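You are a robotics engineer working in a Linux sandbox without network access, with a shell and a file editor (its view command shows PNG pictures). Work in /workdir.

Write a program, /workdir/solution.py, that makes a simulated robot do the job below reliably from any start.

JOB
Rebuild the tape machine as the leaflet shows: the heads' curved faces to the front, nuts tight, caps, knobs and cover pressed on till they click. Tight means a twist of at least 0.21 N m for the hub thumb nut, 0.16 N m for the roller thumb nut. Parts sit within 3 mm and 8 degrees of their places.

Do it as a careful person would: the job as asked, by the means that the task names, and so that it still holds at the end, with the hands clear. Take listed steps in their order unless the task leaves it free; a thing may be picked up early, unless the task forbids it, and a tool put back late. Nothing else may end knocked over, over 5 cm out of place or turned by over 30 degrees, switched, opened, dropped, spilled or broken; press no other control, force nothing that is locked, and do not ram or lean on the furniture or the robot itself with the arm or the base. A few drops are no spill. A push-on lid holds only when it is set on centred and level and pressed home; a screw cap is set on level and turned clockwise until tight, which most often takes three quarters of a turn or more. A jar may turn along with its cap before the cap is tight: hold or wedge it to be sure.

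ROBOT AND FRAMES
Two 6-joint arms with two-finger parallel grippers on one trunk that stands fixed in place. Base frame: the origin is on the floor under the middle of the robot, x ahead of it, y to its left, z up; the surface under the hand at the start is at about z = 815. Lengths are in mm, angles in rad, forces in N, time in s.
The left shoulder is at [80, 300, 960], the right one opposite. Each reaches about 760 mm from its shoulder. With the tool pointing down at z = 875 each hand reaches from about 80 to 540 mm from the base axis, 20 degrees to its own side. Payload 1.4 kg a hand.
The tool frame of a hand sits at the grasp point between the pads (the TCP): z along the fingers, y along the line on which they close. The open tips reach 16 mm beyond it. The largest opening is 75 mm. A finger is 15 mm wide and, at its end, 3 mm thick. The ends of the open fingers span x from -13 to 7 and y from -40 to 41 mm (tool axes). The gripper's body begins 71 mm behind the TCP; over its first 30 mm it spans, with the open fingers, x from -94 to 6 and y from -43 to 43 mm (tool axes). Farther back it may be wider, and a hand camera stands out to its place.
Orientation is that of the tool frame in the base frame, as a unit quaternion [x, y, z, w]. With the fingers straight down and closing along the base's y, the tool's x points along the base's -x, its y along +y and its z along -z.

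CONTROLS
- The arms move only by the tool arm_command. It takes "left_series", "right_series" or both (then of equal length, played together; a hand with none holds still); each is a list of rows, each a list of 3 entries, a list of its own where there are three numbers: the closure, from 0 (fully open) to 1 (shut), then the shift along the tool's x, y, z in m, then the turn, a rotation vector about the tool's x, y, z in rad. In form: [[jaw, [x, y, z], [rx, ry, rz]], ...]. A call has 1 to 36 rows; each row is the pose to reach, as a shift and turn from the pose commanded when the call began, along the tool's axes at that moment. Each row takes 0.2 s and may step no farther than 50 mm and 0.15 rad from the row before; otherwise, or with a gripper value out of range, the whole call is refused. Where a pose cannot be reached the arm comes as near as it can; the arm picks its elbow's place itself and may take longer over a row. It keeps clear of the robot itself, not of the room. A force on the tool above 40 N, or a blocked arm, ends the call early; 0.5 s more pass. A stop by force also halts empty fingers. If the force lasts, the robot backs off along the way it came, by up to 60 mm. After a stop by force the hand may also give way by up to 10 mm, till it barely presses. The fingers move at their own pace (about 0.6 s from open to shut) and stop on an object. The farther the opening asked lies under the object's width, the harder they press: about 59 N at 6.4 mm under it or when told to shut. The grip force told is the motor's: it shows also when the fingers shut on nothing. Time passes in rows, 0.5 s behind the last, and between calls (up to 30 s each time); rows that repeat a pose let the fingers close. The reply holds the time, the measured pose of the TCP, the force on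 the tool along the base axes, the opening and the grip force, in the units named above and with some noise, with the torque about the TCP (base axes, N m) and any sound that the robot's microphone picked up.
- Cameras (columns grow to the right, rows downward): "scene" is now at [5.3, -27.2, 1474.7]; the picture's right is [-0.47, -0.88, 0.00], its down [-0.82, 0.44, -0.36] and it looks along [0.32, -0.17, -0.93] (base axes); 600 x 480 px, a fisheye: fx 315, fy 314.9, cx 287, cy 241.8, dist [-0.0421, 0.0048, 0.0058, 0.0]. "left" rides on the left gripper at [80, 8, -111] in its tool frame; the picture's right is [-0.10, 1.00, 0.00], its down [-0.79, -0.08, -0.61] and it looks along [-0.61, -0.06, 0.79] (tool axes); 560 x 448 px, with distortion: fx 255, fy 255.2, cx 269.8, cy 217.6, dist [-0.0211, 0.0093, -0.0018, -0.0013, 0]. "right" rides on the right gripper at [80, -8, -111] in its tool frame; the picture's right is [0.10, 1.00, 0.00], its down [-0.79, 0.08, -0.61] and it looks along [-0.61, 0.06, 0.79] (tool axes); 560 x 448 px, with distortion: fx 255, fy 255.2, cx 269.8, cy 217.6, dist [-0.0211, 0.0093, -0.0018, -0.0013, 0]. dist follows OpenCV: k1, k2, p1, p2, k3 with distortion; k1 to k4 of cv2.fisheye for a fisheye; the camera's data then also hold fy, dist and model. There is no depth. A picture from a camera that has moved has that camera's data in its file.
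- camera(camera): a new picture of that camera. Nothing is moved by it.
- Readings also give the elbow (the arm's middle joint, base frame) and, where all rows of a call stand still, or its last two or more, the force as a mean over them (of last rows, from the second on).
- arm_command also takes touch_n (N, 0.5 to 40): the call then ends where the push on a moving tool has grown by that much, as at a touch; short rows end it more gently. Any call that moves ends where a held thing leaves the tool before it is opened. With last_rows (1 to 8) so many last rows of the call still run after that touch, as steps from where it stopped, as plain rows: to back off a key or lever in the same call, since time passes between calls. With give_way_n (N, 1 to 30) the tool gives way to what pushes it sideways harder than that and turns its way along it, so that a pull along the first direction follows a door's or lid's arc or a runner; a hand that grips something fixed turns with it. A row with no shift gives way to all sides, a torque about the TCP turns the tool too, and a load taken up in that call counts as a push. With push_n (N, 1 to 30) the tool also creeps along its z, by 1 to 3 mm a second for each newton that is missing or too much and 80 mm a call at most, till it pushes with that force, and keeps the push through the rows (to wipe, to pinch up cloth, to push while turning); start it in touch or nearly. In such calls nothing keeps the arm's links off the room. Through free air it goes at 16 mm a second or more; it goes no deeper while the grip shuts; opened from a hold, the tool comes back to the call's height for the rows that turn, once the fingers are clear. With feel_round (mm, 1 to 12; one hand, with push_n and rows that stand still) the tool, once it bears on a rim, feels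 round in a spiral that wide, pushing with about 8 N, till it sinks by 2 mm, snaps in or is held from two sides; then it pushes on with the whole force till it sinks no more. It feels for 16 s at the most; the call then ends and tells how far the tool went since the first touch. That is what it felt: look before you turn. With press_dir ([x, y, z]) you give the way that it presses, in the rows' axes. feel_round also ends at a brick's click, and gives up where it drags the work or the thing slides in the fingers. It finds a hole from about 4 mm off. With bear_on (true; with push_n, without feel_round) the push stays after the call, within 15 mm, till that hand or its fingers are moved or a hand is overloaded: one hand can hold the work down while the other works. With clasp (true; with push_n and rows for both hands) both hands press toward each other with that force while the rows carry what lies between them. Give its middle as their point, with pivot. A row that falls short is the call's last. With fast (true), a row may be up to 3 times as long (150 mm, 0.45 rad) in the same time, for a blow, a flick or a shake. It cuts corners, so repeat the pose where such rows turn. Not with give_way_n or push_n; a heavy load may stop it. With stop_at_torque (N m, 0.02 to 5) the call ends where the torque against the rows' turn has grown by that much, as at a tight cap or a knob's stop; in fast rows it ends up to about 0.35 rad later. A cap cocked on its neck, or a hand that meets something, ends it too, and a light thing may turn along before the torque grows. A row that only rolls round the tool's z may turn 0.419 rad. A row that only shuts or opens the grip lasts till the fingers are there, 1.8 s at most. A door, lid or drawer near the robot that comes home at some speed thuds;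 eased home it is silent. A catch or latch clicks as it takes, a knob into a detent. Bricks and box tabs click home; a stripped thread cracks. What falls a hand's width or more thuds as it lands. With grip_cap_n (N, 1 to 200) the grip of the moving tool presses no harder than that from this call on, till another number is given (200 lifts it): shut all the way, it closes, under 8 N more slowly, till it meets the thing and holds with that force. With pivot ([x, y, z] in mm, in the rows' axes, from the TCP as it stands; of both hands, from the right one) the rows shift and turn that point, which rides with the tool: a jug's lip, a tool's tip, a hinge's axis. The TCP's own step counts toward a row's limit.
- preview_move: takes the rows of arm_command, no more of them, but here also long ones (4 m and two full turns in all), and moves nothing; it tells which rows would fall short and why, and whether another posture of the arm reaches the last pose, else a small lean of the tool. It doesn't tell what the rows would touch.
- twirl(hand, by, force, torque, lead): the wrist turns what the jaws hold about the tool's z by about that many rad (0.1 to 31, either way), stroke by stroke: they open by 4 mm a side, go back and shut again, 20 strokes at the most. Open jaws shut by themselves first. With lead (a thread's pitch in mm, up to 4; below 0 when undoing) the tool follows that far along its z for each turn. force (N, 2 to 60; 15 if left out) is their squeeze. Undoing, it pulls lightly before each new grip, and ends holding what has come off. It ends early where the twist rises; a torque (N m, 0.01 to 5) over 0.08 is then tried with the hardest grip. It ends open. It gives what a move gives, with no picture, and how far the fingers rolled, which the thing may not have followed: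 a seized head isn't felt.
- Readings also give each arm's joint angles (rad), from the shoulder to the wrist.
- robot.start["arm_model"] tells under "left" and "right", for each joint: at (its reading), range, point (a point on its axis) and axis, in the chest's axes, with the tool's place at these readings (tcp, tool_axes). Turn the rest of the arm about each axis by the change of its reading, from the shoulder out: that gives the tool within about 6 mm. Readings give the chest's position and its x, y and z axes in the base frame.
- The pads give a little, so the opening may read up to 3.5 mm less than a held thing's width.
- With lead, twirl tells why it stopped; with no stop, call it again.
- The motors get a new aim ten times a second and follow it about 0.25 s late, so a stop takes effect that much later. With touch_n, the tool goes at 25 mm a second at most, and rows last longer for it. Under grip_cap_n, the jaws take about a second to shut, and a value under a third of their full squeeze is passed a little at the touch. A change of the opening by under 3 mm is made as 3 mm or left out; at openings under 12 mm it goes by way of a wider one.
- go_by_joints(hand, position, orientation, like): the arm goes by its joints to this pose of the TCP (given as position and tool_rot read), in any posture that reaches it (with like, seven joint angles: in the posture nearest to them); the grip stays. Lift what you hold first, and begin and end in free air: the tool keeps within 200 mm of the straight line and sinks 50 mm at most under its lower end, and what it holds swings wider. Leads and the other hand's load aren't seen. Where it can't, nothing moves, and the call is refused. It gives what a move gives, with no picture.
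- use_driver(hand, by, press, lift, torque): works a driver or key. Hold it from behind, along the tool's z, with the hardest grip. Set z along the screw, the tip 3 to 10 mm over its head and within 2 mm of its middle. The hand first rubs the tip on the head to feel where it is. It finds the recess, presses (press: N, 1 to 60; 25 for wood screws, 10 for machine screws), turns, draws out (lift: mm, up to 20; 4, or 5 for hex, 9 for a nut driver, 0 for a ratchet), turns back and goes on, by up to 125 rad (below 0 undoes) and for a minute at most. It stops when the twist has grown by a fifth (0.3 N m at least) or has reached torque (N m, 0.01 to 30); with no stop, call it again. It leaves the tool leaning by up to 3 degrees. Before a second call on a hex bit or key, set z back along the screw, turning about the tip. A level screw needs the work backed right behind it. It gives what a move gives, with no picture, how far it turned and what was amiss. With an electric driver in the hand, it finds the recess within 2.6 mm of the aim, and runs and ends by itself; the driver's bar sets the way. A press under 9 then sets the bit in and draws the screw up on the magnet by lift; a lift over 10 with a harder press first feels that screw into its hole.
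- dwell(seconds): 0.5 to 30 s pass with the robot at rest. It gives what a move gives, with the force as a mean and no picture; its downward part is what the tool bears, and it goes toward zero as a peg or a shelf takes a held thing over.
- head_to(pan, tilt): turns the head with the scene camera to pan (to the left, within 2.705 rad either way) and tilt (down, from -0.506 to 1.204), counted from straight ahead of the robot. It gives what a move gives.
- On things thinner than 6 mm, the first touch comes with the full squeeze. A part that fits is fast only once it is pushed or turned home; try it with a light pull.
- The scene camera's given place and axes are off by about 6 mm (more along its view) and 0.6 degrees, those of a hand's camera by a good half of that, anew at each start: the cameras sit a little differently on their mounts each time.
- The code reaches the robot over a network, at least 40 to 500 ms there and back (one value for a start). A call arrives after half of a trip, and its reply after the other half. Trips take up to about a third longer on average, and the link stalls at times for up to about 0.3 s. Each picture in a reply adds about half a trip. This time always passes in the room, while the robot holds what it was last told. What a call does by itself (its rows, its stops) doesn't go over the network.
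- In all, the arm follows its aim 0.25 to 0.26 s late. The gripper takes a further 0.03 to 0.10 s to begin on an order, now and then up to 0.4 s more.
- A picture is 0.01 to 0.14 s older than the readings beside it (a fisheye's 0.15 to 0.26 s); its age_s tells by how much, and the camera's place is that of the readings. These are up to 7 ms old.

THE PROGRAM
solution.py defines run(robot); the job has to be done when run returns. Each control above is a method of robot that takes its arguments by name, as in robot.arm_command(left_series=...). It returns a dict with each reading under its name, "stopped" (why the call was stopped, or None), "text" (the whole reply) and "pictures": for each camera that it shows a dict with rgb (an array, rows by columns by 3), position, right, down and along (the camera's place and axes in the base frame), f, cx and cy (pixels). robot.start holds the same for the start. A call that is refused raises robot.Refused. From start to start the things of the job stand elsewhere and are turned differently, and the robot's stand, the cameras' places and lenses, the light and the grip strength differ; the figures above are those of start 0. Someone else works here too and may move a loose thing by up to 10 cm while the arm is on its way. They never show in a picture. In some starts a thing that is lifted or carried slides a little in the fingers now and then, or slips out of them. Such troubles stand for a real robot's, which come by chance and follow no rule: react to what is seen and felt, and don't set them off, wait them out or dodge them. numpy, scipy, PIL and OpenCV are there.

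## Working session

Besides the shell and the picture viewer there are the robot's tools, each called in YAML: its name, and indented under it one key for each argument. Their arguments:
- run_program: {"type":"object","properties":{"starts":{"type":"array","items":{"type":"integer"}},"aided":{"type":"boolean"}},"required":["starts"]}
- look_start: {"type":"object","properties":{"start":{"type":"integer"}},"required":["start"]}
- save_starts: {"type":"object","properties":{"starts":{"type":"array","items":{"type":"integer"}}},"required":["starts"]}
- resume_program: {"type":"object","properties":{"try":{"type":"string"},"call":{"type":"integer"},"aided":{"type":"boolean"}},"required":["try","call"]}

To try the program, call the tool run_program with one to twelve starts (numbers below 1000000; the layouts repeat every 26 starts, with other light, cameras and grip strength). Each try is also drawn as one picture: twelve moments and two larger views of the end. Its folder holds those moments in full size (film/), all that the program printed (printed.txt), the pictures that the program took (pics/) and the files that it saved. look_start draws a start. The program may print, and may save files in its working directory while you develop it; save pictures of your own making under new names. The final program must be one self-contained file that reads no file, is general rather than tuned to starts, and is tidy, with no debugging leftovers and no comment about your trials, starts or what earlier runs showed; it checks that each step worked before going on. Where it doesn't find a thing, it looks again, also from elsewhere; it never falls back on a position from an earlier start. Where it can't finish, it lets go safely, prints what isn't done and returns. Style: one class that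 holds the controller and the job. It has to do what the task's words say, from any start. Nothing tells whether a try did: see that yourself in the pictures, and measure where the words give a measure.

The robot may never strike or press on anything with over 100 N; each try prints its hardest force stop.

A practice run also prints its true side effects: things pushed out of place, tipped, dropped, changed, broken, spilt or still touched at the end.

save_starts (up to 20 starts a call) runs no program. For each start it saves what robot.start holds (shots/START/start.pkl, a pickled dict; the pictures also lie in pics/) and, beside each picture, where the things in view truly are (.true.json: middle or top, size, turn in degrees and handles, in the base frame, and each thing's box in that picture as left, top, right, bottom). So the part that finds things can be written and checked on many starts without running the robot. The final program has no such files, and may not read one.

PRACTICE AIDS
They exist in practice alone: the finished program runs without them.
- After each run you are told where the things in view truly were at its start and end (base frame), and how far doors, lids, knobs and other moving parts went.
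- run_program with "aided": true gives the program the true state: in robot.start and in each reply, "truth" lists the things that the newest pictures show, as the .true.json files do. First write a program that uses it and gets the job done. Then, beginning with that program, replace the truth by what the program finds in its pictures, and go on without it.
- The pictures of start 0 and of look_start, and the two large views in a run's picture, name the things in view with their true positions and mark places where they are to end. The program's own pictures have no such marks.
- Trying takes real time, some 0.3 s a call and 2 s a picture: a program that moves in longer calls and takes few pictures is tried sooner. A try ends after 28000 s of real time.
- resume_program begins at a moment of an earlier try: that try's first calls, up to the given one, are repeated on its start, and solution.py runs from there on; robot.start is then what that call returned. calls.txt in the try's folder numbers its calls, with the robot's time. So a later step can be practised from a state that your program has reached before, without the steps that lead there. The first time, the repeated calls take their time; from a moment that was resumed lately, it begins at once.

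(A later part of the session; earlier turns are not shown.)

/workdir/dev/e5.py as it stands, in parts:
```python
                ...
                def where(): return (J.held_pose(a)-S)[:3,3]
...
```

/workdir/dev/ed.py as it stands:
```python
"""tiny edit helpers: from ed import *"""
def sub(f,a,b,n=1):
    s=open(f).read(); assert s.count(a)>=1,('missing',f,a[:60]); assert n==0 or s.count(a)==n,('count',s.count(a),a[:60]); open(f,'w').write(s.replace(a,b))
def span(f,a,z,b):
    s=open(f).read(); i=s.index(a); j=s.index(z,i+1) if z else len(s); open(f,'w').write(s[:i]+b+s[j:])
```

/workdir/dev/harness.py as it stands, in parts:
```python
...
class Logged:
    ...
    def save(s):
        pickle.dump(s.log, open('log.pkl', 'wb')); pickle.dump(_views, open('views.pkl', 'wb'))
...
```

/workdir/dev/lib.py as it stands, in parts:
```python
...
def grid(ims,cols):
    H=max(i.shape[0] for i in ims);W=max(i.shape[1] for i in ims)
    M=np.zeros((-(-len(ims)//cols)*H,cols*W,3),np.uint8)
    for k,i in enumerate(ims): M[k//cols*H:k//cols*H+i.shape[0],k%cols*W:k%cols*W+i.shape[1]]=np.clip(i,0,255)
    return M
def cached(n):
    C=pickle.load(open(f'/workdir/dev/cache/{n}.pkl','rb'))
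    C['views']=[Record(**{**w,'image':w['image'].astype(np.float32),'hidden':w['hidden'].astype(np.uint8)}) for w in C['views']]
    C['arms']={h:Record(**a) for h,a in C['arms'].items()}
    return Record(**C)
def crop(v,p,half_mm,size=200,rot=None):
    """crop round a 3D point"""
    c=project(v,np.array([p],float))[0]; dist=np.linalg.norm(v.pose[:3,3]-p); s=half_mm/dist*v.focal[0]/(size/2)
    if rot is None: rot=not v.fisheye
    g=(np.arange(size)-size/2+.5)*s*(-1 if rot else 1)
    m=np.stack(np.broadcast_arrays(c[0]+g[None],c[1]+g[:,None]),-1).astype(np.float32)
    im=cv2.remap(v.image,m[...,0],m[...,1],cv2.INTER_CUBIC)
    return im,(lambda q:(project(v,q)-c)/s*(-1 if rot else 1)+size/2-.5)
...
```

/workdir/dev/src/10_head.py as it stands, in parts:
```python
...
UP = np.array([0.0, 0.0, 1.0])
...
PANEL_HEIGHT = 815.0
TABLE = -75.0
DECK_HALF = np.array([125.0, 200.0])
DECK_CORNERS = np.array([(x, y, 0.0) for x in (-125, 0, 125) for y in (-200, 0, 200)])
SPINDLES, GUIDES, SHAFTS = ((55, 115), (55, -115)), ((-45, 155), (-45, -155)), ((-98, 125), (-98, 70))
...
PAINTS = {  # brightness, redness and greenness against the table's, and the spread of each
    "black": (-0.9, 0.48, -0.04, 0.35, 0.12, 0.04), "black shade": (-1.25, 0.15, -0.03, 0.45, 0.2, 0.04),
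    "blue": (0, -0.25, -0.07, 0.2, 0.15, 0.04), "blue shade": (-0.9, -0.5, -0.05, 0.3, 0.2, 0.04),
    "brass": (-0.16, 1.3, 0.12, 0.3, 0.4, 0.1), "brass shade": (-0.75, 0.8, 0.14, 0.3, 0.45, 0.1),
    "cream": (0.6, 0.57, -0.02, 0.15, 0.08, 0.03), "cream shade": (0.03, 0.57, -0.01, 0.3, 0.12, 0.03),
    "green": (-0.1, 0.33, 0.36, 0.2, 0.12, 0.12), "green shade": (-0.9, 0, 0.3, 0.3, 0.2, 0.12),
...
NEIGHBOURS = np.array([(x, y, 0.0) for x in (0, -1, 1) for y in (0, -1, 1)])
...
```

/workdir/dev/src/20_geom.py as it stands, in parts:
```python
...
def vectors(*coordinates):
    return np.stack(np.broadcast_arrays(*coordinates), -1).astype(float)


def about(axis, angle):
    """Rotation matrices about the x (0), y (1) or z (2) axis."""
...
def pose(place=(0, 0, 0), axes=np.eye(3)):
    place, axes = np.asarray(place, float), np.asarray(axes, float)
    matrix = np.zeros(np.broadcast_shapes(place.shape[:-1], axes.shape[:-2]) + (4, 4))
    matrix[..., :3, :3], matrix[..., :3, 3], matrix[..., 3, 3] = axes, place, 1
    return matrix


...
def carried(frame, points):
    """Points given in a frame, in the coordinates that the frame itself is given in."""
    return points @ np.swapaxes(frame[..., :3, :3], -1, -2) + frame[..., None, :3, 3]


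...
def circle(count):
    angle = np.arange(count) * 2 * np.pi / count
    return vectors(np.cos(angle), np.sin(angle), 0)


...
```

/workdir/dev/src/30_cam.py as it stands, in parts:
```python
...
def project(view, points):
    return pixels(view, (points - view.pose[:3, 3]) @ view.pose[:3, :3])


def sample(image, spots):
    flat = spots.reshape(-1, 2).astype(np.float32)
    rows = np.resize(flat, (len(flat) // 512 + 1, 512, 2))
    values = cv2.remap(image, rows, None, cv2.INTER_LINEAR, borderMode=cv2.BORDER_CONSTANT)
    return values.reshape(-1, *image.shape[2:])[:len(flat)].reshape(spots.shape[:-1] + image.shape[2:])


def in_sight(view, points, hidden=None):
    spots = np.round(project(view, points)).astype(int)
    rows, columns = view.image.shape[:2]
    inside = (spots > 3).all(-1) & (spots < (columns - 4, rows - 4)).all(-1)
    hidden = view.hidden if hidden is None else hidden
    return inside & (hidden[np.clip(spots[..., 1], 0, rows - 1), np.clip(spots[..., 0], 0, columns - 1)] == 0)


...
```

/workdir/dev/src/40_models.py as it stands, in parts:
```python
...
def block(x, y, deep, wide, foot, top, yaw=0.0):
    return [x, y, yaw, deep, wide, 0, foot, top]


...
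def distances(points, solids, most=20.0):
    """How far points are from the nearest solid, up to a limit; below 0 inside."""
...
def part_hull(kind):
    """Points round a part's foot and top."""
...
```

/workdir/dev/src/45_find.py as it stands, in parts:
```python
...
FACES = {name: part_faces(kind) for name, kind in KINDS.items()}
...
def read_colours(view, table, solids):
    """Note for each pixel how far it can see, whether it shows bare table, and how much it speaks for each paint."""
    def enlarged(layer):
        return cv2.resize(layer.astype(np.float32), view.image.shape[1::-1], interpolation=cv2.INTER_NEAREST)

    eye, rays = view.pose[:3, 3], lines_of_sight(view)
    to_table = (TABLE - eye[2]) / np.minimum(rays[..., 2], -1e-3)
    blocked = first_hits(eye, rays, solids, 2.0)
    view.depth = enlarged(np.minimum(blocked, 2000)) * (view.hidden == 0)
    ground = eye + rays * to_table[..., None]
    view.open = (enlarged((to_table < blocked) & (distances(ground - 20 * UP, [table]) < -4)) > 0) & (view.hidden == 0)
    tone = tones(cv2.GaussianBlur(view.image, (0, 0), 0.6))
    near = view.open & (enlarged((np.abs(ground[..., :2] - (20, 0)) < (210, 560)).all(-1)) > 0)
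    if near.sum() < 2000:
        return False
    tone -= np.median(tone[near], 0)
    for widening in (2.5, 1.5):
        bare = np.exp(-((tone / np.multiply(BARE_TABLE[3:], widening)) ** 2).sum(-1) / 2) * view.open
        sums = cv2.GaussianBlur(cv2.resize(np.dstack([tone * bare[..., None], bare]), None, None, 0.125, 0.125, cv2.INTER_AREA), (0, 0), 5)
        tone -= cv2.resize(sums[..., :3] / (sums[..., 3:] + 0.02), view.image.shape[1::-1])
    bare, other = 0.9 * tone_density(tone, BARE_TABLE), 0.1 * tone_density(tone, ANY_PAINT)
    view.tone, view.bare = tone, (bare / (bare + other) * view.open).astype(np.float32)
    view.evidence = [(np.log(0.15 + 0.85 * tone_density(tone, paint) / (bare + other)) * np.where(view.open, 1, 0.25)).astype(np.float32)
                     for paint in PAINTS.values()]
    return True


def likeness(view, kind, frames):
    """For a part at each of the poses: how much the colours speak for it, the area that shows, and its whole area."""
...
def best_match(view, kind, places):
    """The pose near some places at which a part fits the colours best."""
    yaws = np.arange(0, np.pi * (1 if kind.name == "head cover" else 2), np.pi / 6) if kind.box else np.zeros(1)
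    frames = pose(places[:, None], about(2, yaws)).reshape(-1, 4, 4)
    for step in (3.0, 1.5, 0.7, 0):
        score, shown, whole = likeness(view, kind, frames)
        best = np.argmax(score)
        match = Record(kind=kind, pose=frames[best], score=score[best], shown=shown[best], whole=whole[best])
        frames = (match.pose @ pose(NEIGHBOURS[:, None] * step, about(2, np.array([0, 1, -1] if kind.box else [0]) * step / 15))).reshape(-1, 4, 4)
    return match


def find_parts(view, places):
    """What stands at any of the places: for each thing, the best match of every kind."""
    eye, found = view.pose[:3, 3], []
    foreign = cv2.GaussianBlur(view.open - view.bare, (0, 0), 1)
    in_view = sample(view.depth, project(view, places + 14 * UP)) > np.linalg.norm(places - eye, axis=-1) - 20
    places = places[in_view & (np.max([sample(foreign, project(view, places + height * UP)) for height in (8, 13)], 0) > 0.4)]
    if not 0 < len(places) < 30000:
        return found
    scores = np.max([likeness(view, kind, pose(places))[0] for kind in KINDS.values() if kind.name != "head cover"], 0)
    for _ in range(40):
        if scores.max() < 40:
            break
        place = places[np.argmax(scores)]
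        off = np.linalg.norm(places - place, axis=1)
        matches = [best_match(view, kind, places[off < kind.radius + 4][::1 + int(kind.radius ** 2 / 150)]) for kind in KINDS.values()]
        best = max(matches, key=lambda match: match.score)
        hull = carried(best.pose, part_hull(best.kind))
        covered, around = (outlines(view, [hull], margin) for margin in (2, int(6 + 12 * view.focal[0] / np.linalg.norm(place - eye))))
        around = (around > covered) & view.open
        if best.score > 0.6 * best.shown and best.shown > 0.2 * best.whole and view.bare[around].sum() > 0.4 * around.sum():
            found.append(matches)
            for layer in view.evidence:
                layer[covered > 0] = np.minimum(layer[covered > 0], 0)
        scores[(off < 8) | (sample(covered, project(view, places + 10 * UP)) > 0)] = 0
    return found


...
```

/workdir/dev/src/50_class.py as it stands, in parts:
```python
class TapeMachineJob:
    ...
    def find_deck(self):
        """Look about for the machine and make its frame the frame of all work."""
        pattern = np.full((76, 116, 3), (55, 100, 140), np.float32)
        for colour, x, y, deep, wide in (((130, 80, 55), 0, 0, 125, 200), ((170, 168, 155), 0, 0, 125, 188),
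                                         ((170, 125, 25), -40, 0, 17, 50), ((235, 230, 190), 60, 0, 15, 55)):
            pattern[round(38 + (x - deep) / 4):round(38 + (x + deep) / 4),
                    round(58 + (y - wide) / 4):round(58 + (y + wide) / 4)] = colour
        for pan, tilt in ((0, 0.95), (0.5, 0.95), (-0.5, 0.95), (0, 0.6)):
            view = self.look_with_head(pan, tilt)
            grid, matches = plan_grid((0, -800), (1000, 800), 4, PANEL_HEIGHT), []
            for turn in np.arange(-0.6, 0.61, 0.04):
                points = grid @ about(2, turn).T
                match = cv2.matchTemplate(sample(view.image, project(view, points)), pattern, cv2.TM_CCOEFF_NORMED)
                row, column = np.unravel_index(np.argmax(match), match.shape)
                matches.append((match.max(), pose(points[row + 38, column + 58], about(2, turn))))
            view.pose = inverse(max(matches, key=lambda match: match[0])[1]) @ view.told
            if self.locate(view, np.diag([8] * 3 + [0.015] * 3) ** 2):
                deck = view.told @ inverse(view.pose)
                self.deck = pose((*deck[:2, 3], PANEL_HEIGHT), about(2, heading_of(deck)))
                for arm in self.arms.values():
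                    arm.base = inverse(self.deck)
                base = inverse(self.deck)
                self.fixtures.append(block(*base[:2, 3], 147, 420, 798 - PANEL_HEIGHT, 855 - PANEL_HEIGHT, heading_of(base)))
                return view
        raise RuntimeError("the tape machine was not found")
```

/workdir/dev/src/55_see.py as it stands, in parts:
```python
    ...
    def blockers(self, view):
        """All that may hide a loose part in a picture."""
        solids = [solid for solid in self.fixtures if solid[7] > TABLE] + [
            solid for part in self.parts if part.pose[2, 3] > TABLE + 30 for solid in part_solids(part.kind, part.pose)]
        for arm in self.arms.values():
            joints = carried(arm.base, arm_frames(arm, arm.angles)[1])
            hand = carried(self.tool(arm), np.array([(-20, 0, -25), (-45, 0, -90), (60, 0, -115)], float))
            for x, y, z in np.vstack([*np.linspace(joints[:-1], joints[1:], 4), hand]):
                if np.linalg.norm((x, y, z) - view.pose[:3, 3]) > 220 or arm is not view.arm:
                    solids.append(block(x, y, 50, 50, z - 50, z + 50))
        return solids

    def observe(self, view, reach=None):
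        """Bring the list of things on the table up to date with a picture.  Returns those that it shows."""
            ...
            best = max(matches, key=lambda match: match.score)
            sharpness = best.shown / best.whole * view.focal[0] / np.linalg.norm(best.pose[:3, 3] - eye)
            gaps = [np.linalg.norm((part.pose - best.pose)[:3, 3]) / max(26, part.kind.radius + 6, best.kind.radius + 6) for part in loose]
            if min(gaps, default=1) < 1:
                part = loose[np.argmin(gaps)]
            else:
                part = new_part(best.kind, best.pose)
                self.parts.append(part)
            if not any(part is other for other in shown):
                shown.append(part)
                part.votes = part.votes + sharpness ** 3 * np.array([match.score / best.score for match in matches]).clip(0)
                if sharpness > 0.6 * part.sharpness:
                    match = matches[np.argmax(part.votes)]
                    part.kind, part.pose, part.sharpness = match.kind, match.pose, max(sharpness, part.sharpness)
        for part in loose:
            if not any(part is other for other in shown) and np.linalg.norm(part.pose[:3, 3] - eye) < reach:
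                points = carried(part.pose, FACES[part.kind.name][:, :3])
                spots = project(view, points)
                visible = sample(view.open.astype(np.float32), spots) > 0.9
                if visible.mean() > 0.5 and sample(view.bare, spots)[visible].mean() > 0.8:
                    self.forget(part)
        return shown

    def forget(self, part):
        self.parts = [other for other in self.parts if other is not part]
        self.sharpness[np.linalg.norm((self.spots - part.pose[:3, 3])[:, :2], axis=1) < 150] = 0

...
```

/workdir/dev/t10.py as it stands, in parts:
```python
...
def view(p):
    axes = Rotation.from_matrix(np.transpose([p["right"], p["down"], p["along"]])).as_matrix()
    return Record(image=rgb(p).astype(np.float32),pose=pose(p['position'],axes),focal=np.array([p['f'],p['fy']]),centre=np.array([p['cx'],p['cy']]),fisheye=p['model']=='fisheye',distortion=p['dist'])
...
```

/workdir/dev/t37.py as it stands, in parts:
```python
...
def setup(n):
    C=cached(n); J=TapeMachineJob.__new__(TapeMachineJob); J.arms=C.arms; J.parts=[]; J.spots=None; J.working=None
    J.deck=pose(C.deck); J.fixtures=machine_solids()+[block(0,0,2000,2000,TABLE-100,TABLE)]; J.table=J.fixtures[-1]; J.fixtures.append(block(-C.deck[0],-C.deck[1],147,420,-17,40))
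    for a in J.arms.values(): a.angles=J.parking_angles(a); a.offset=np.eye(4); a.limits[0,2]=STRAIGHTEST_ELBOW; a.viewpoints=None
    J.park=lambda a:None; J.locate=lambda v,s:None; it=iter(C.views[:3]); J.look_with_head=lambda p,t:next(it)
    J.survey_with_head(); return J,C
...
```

```bash
cd /workdir/dev; cat > t39.py <<'E'
from t37 import *
ims=[]
name=sys.argv[1]
for n in map(int,sys.argv[2:]):
    J,C=setup(n); T=[t for t in C.truth if t['name']==name][0]; c=np.r_[T['centre'][:2],TABLE+17]; k=0
    for v in [C.views[2]]+C.views[3:]:
        if v.fisheye and k: continue
        if not v.fisheye: a=J.arms[v.camera]; a.angles=v.angles; v.arm=a
        else: v.arm=None
        if not in_sight(v,c[None])[0] or np.linalg.norm(c-v.pose[:3,3])>(900 if v.fisheye else 450) or k>2: continue
        if not read_colours(v,J.table,J.blockers(v)): continue
        ev=v.evidence[list(PAINTS).index('cream')].copy(); k+=1
        F=find_parts(v,J.spots[np.linalg.norm(J.spots-c,axis=1)<100])
        im,f=crop(v,c,90,190); im=np.ascontiguousarray(np.clip(im,0,255).astype(np.uint8))
        for m in F:
            b=max(m,key=lambda m:m.score)
            for p in f(carried(b.pose,part_hull(b.kind))): cv2.circle(im,(int(p[0]),int(p[1])),1,(255,0,255) if b.kind.name==name else (255,0,0),-1)
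        w=Record(**{**vars(v),'image':np.dstack([128+ev*30]*3)*np.where(v.open[...,None],1,(1,.6,.6)).astype(np.float32)})
        ims+=[im,crop(w,c,90,190)[0]]
save('m.png',grid(ims,8))
E
OMP_NUM_THREADS=1 python3 t39.py 'head cover' 2 3 4 7 9 11
```

```text
(no output)
```

View /workdir/dev/m.png

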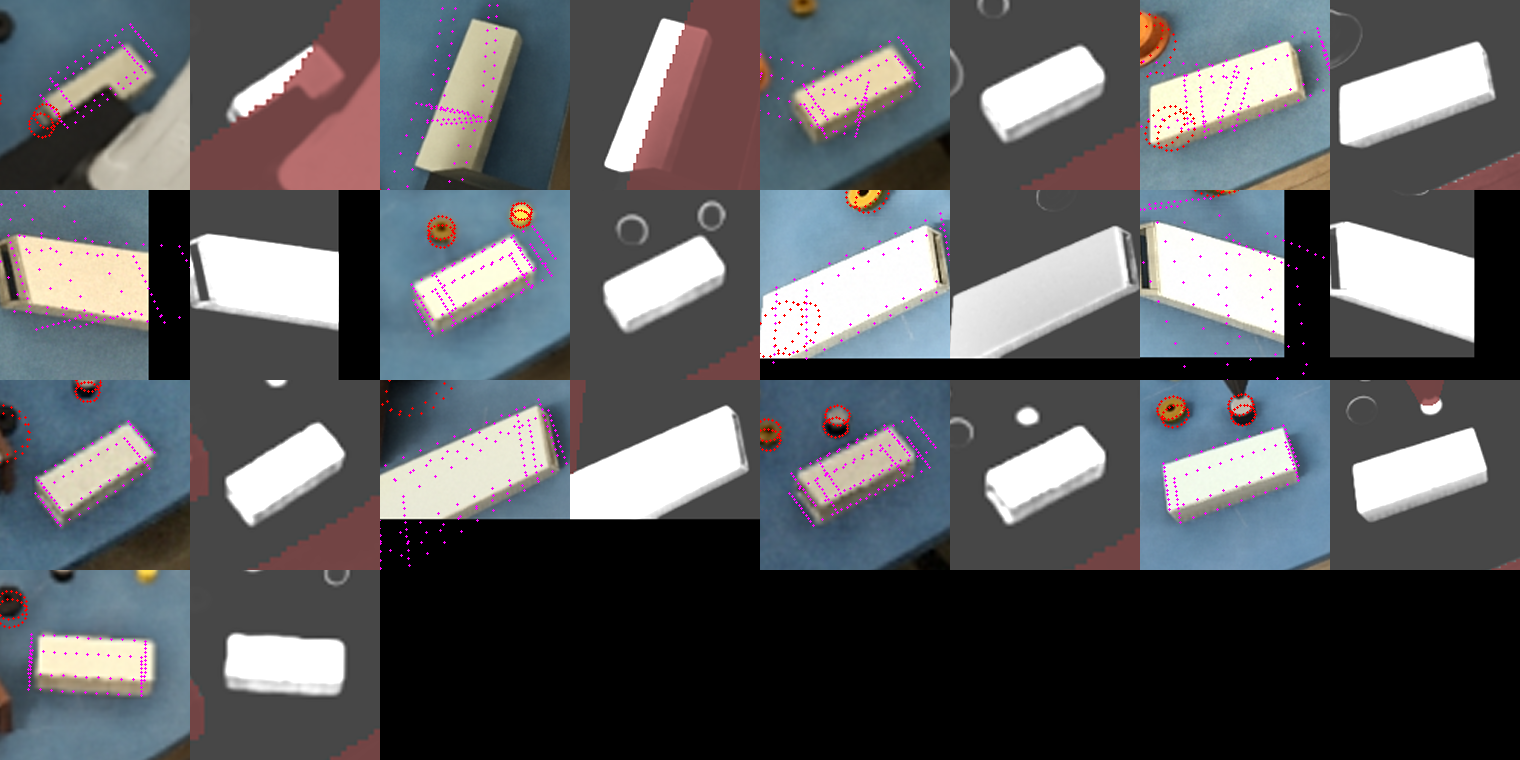

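```bash
cd /workdir/dev; python3 - <<'E'
from ed import *
f='src/45_find.py'
span(f,'    for step in (3.0, 1.5, 0.7, 0):','def find_parts','''    step, match = max(3.0, kind.radius / 6), None
    while step > 0.6:
        score, shown, whole = likeness(view, kind, frames)
        best = np.argmax(score)
        if match and score[best] < match.score + 1:
            step /= 2
        match = Record(kind=kind, pose=frames[best], score=score[best], shown=shown[best], whole=whole[best])
        turns = np.array([0, 1, -1] if kind.box else [0]) * step / kind.radius
        frames = (match.pose @ pose(NEIGHBOURS[:, None] * step, about(2, turns))).reshape(-1, 4, 4)
    return match


''')
sub(f,'''            found.append(matches)
''','''            found.append(matches)
            view.explained = np.maximum(view.explained, covered)
''')
sub(f,"    view.evidence = [","    view.explained = view.bare\n    view.evidence = [")
f='src/55_see.py'
span(f,'            if not any(part is other for other in shown):','    def forget(','''            if not any(part is other for other in shown):
                shown.append(part)
                part.votes = part.votes + sharpness ** 3 * np.array([match.score / best.score for match in matches]).clip(0)
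                match = matches[np.argmax(part.votes)]
                sharpness *= 1 if view.located or np.linalg.norm(best.pose[:3, 3] - eye) < 260 else 0.3
                if sharpness > 0.6 * part.sharpness or match.kind is not part.kind:
                    part.kind, part.pose, part.sharpness = match.kind, match.pose, max(sharpness, part.sharpness)
        for part in loose:
            distance = np.linalg.norm(part.pose[:3, 3] - eye)
            if not any(part is other for other in shown) and distance < reach:
                spots = project(view, carried(part.pose, FACES[part.kind.name][:, :3]))
                visible = sample(view.open.astype(np.float32), spots) > 0.9
                if visible.mean() > 0.5 and sample(view.explained, spots)[visible].mean() > 0.75:
                    self.forget(part)
        return shown

''')
E
cat > t40.py <<'E'
from t37 import *
ims=[]
for n in map(int,sys.argv[1:]):
    J,C=setup(n); v=C.views[2]; v.arm=None; read_colours(v,J.table,J.blockers(v))
    im=v.image*np.where(v.open[...,None],1,(1,.7,.7)); im=np.ascontiguousarray(np.clip(im,0,255).astype(np.uint8))
    for p in J.parts:
        for q in project(v,carried(p.pose,part_hull(p.kind))): cv2.circle(im,(int(q[0]),int(q[1])),0,(255,255,0),-1)
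    ims.append(cv2.resize(im[150:],None,fx=1.4,fy=1.4))
save('m.png',grid(ims,2))
E
OMP_NUM_THREADS=1 python3 t40.py 0 5 6 10
```

```text
(no output)
```

View /workdir/dev/m.png

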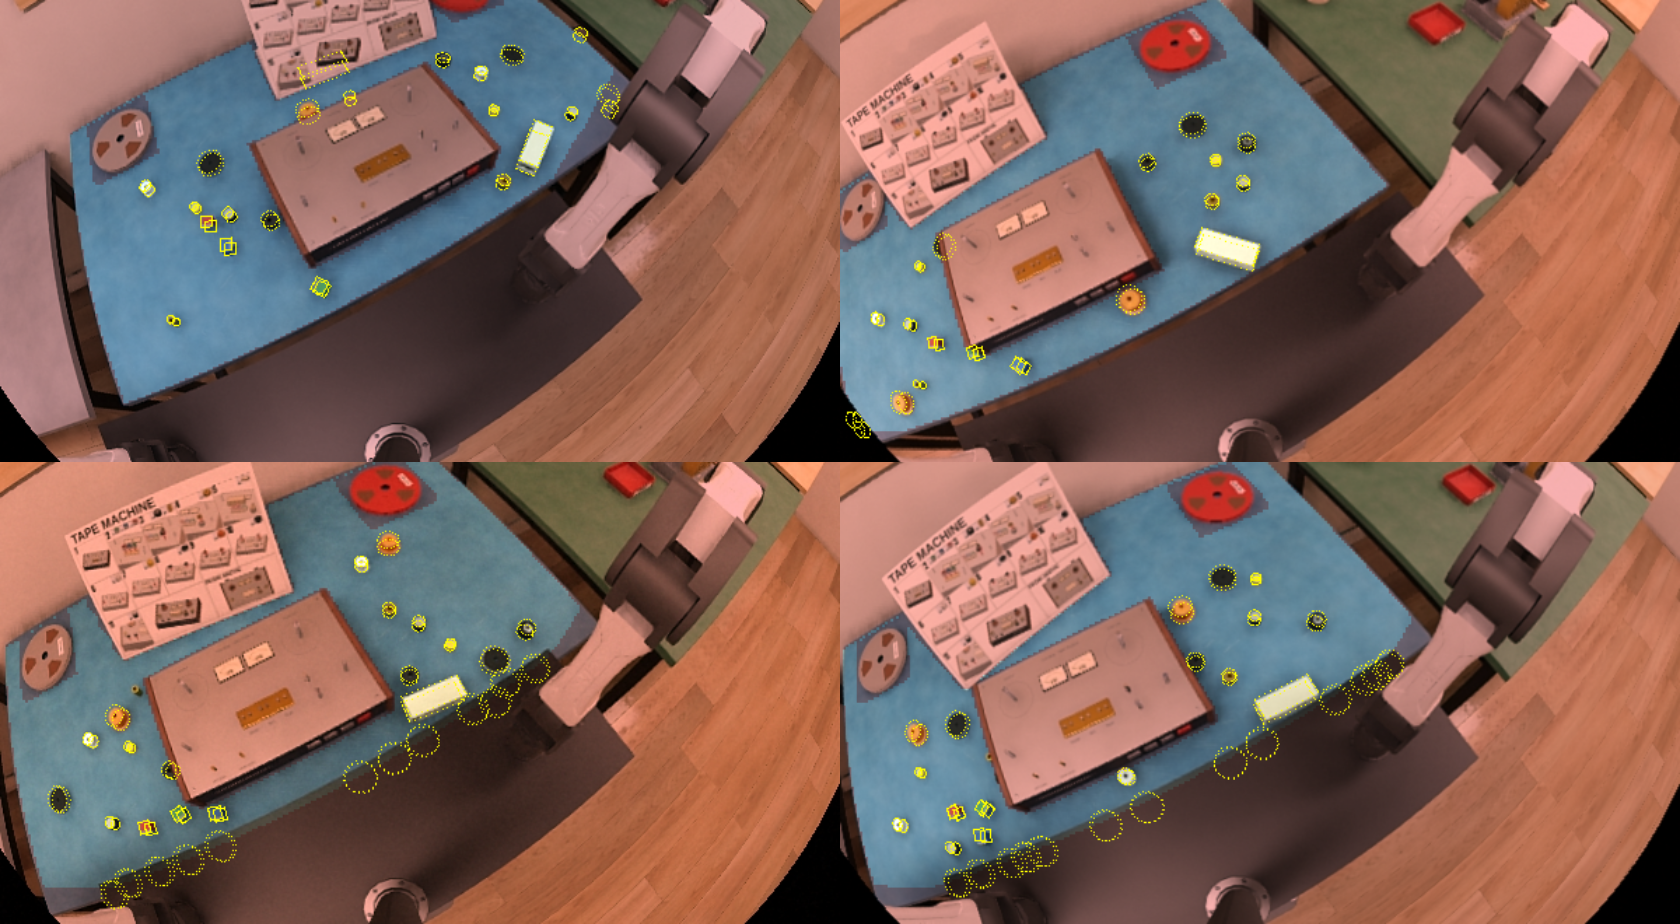

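```bash
cd /workdir/dev; cat > t41.py <<'E'
from t37 import *
ims=[]
for n in (2,6,10):
    C=cached(n); print(n,C.deck)
    for i,v in enumerate(C.views):
        e=v.pose[:3,3]+C.deck
        P=vectors(np.array([147,160.])[:,None],np.linspace(-420,420,85)[None],855)-C.deck
        if in_sight(v,P[0]).sum()<8 or not getattr(v,'located',True): continue
        im=np.ascontiguousarray(np.clip(v.image*1.6,0,255).astype(np.uint8))
        for Q,col in ((P[0],(255,255,0)),(P[1],(255,0,0)),(P[0]-57*UP,(0,255,0))):
            for q in project(v,Q[in_sight(v,Q)]): cv2.circle(im,(int(q[0]),int(q[1])),1,col,-1)
        cv2.putText(im,f'{n} {i} {e.round()}',(2,15),0,.5,(255,255,0),1)
        if not v.fisheye or i==2: ims.append(im[:448,:560])
print(len(ims)); save('m.png',grid(ims[:9],3))
E
OMP_NUM_THREADS=1 python3 t41.py
```

```text
2 [ 324. -128.  815.]
6 [374.  22. 815.]
10 [374.  72. 815.]
17
```

View /workdir/dev/m.png

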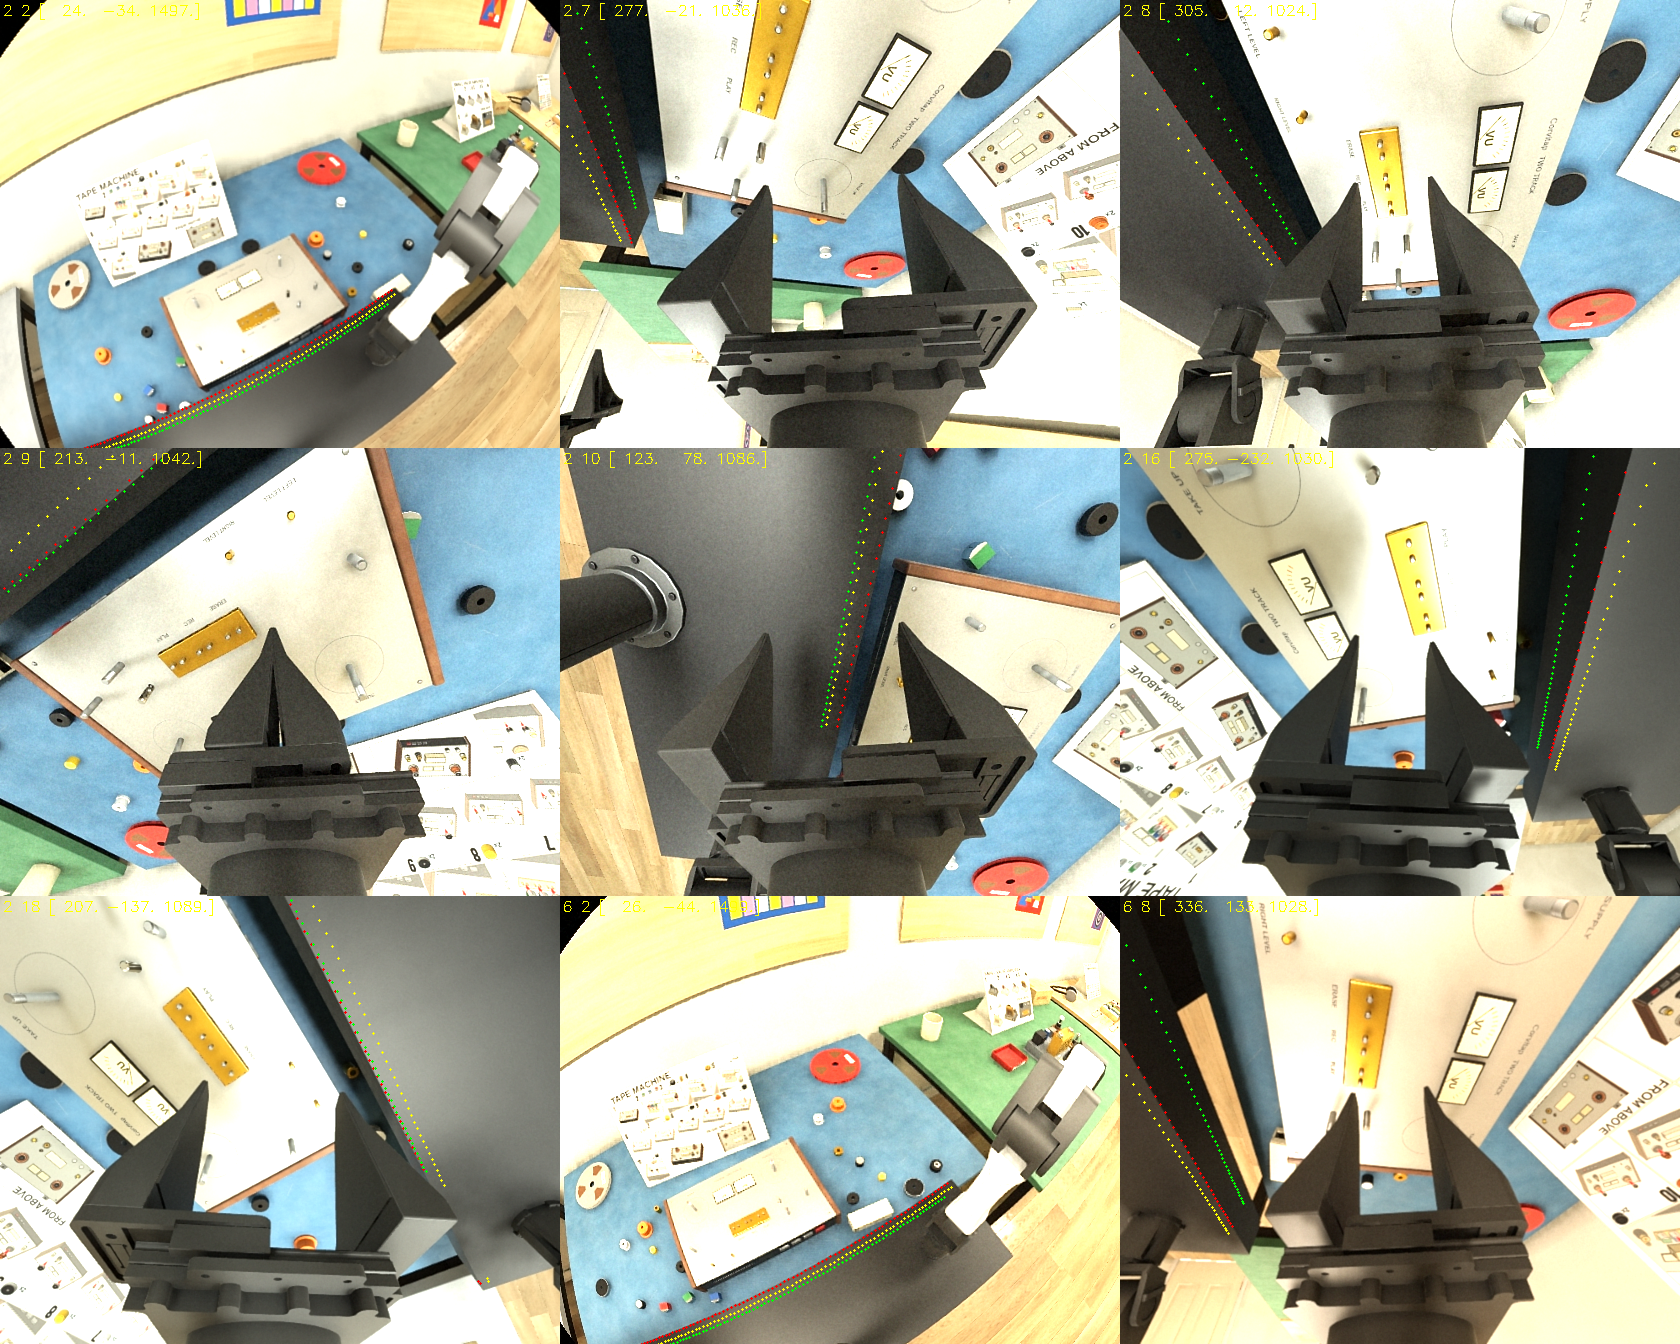

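```bash
cd /workdir/dev; python3 - <<'E'
from ed import *
sub('src/50_class.py','147, 420, 798 - PANEL_HEIGHT','163, 420, 778 - PANEL_HEIGHT')
sub('t37.py','147,420,-17,40','163,420,-37,40')
f='src/45_find.py'
sub(f,"        if best.score > 0.6 * best.shown and best.shown > 0.2 * best.whole and view.bare[around].sum() > 0.4 * around.sum():",
"""        if (best.score > 0.6 * best.shown and best.shown > 0.2 * best.whole and view.open[covered > 0].mean() > 0.25
                and view.bare[around].sum() > 0.4 * around.sum()):""")
sub(f,"    view.depth = enlarged(np.minimum(blocked, 2000)) * (view.hidden == 0)","    blocked[rays @ view.pose[:3, 2] < 0.45] = 0\n    view.depth = enlarged(np.minimum(blocked, 2000)) * (view.hidden == 0)")
sub('src/55_see.py',"solids.append(block(x, y, 50, 50, z - 50, z + 50))","solids.append(block(x, y, 60, 60, z - 55, z + 55))")
E
(OMP_NUM_THREADS=1 python3 t37.py 0 1 2 3 4 5 6 7 8 9 10 11 > a.txt 2>&1 &  OMP_NUM_THREADS=1 python3 t37.py 12 13 14 15 16 17 18 19 20 21 22 23 > b.txt 2>&1; wait); cat a.txt b.txt | sed 's/table \[.*spools//' | cut -c1-260
```

```text
0 9s  2 | MISS hub nut[ 36 -225]; pinch roller->hub nut; hub adaptor->level knob 
    ==> MISS record head[-17 323]; hub nut->reel table
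1 8s  2 | MISS hub nut[ 142 -209] 
    ==> MISS hub nut[ 142 -209]
2 8s  2 | MISS guide roller[-140 261]; MISS capstan sleeve[-155 142]; MISS head cover[-141 -349]; EXTRA guide roller[-127 -310] 
    ==> MISS guide roller[-140 261]; MISS capstan sleeve[-155 142]; EXTRA pinch roller[128 158]
3 9s  2 |  
    ==> MISS head cover[-151 -332]; EXTRA head cover[-148 -305]; EXTRA pinch roller[ -60 -200]
4 9s  2 | off record head 5; pinch roller->hub nut; hub nut->reel table 
    ==> MISS level knob[-99 372]; EXTRA level knob[-120 314]; EXTRA reel table[ 77 -196]; EXTRA pinch roller[ -42 -204]; EXTRA reel table[  9 -196]; EXTRA head cover[ 243 -226]
5 8s  2 | off reel table 9; MISS hub nut[ 32 221] 
    ==> 
6 9s  2 | EXTRA guide roller[222 -37] 
    ==> MISS head cover[-151 -269]; EXTRA head cover[-137 -231]; EXTRA guide roller[222 -37]; EXTRA erase head[ 382 -567]
7 9s  2 | off playback head 6; hub nut->reel table 
    ==> off record head 6; hub nut->reel table
8 9s  2 | off record head 7; pinch roller->hub nut; hub nut->reel table 
    ==> off erase head 5; hub nut->reel table; EXTRA head cover[-230 609]; EXTRA pinch roller[ 94 -202]; EXTRA pinch roller[ 61 -197]
9 9s  2 | pinch roller->hub nut; MISS reel table[167 -43] 
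    ==> off erase head 6; MISS reel table[167 -43]
10 9s  2 | off record head 5; capstan sleeve->roller nut; MISS hub nut[-43 219] 
    ==> off hub adaptor 9; EXTRA reel table[ 93 -195]; EXTRA reel table[ 45 -189]
11 8s  2 | MISS record head[-30 313] 
    ==> MISS head cover[-113 -297]; EXTRA head cover[ -64 -285]
12 9s  2 |  
    ==> 
13 9s  2 |  
    ==> EXTRA reel table[ 59 -194]; EXTRA pinch roller[ 22 -201]; EXTRA pinch roller[ 96 -199]
14 8s  2 |  
    ==> MISS head cover[ -81 -303]; EXTRA head cover[ 246 -130]; EXTRA guide roller[ -66 -269]
15 9s  2 | EXTRA reel table[ -69 -205] 
    ==> off reel table 10; off record head 5; MISS head cover[ -91 -274]; EXTRA head cover[ -72 -247]; EXTRA reel table[ -69 -205]; EXTRA level knob[ -29 -201]
16 8s  2 | MISS record head[-147 248]; pinch roller->hub nut 
    ==> off hub adaptor 11; hub nut->reel table; off head cover 11; EXTRA reel table[ -23 -192]; EXTRA reel table[ 69 -206]
17 9s  2 | off erase head 10; off record head 6; pinch roller->hub nut 
    ==> EXTRA pinch roller[ 41 -203]
18 9s  2 |  
    ==> 
19 9s  2 | off reel table 11; off erase head 7; off record head 8; MISS hub nut[ 96 239]; MISS reel table[174 161]; MISS pinch roller[153 64]; EXTRA reel table[ -38 -194] 
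    ==> off playback head 3; MISS pinch roller[153 64]; EXTRA reel table[ -19 -198]; EXTRA pinch roller[ 72 -195]; EXTRA level knob[ 132 -199]; EXTRA reel table[ 31 -196]; EXTRA reel table[ -92 -202]
20 8s  2 | pinch roller->hub nut 
    ==> off record head 2; off playback head 5
21 9s  2 | MISS hub nut[176 169]; hub nut->reel table 
    ==> EXTRA reel table[ 68 191]; EXTRA hub nut[130 178]
22 9s  2 | pinch roller->hub nut; hub nut->reel table 
    ==> MISS head cover[-172 -322]; EXTRA head cover[-199 -286]; EXTRA pinch roller[ 22 -199]
23 8s  2 | off reel table 9; off record head 6; pinch roller->hub nut; MISS capstan sleeve[-83 208] 
    ==> off reel table 9; off head cover 11; EXTRA pinch roller[ -32 -202]; EXTRA pinch roller[ -68 -200]; EXTRA pinch roller[ 34 -203]; EXTRA pinch roller[  7 -203]; EXTRA pinch roller[ -96 -203]; EXTRA pinch roller[ 82 -202]
```

```bash
cd /workdir/dev; python3 - <<'E'
from ed import *
f='src/45_find.py'
sub(f,"        score, shown, whole = likeness(view, kind, frames)\n","        score, shown, whole = likeness(view, kind, frames)\n        score += 150 * np.minimum(distances(carried(frames, part_hull(kind)[::2]), DECK_BODY).min(1) + 3, 0)\n")
sub('src/10_head.py',"DECK_CORNERS =","DECK_BODY = [[0, 0, 0, *DECK_HALF, 0, TABLE - 20, -1]]\nDECK_CORNERS =")
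f='src/55_see.py'
sub(f,"sharpness *= 1 if view.located or np.linalg.norm(best.pose[:3, 3] - eye) < 260 else 0.3","sharpness *= (best.shown / best.whole) ** 2 * (1 if view.located or np.linalg.norm(best.pose[:3, 3] - eye) < 260 else 0.3)")
E
(OMP_NUM_THREADS=1 python3 t37.py 0 1 2 3 4 5 6 7 8 9 10 11 > a.txt 2>&1 &  OMP_NUM_THREADS=1 python3 t37.py 12 13 14 15 16 17 18 19 20 21 22 23 > b.txt 2>&1; wait); cat a.txt b.txt | sed 's/table \[.*spools//' | cut -c1-260 | paste - - | tr -s ' '
```

```text
0 9s 2 | MISS hub nut[ 36 -225]; pinch roller->hub nut; hub adaptor->level knob 	 ==> MISS record head[-17 323]
1 9s 2 | MISS hub nut[ 142 -209] 	 ==> 
2 8s 2 | MISS guide roller[-140 261]; MISS capstan sleeve[-155 142]; MISS head cover[-141 -349]; EXTRA guide roller[-127 -310] 	 ==> MISS guide roller[-140 261]; MISS capstan sleeve[-155 142]; EXTRA level knob[135 164]
3 9s 2 | EXTRA hub nut[ -70 -215] 	 ==> MISS head cover[-151 -332]; EXTRA head cover[-148 -305]
4 8s 2 | off record head 5; pinch roller->hub nut 	 ==> MISS level knob[-99 372]; MISS head cover[-130 -333]; EXTRA head cover[-148 -310]; EXTRA level knob[-120 314]; EXTRA head cover[ 243 -226]
5 8s 2 | off reel table 9; MISS hub nut[ 32 221] 	 ==> 
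6 9s 2 | EXTRA guide roller[222 -37] 	 ==> EXTRA guide roller[222 -37]; EXTRA erase head[ 382 -567]
7 9s 2 | off playback head 6 	 ==> off record head 6
8 9s 2 | off record head 7; pinch roller->hub nut 	 ==> off erase head 5; EXTRA head cover[-230 609]; EXTRA level knob[ 30 -208]; EXTRA level knob[ -44 -208]; EXTRA level knob[ 72 -208]; EXTRA hub nut[ -95 -212]; EXTRA level knob[ 108 -208]
9 9s 2 | pinch roller->hub nut; MISS reel table[167 -43] 	 ==> off erase head 6; MISS reel table[167 -43]
10 9s 2 | off record head 5; capstan sleeve->roller nut 	 ==> EXTRA level knob[ 100 -208]; EXTRA level knob[ 70 -208]
11 9s 2 | MISS record head[-30 313] 	 ==> MISS head cover[-113 -297]; EXTRA head cover[ -71 -294]
12 9s 2 | 	 ==> 
13 8s 2 | 	 ==> 
14 8s 2 | 	 ==> MISS head cover[ -81 -303]; EXTRA head cover[ -75 -275]; EXTRA head cover[ 246 -130]; EXTRA guide roller[ -98 -348]
15 8s 2 | 	 ==> EXTRA level knob[ -26 -208]
16 8s 2 | MISS record head[-147 248]; pinch roller->hub nut 	 ==> off hub adaptor 11; hub nut->reel table; EXTRA hub nut[ 59 -215]; EXTRA level knob[ 134 -195]
17 9s 2 | off erase head 10; off record head 6; pinch roller->hub nut 	 ==> 
18 9s 2 | 	 ==> 
19 8s 2 | off reel table 11; off erase head 7; off record head 8; MISS hub nut[ 96 239]; MISS reel table[174 161]; MISS pinch roller[153 64] 	 ==> MISS pinch roller[153 64]; EXTRA level knob[ 55 -208]
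20 9s 2 | pinch roller->hub nut 	 ==> off record head 2
21 9s 2 | MISS hub nut[176 169]; hub nut->reel table 	 ==> EXTRA level knob[134 176]
22 10s 2 | pinch roller->hub nut; hub nut->reel table 	 ==> off record head 8; EXTRA level knob[ 22 -208]
23 9s 2 | off reel table 9; off record head 6; pinch roller->hub nut; MISS capstan sleeve[-83 208] 	 ==> off reel table 9; off head cover 11
```

```bash
cd /workdir/dev; cat > t42.py <<'E'
# show hand views in which a thing near x,y is (mis)found: args layout,x,y ...
from t37 import *
ims=[]
for arg in sys.argv[1:]:
    n,x,y=map(int,arg.split(',')); J,C=setup(n); c=np.r_[x,y,TABLE+10.]; k=0
    for i,v in enumerate(C.views[3:]):
        if v.fisheye: continue
        a=J.arms[v.camera]; a.angles=v.angles; v.arm=a
        near=lambda:[(p.kind.name,tuple(p.pose[:2,3].round())) for p in J.parts if np.linalg.norm(p.pose[:3,3]-c)<70]
        b=near(); J.observe(v)
        if near()==b or k>2: continue
        k+=1; im,f=crop(v,c,80,200); im=np.ascontiguousarray(np.clip(im,0,255).astype(np.uint8))
        for p in J.parts:
            for q in f(carried(p.pose,part_hull(p.kind))): cv2.circle(im,(int(q[0]),int(q[1])),1,(255,0,255),-1)
        cv2.putText(im,f'{n}/{i} {v.located} {np.linalg.norm(v.pose[:3,3]-c):.0f}',(2,12),0,.45,(255,255,0),1)
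        w=Record(**{**vars(v),'image':np.dstack([255*v.bare]*3)+np.where(v.open[...,None],0,(140,60,60)).astype(np.float32)})
        ims+=[im,crop(w,c,80,200)[0]]
save('m.png',grid(ims,8))
E
OMP_NUM_THREADS=1 python3 t42.py 0,-17,323 8,30,-208 3,-151,-332 4,-99,372 14,-81,-303 11,-113,-297 14,246,-130 21,134,176
```

```text
(no output)
```

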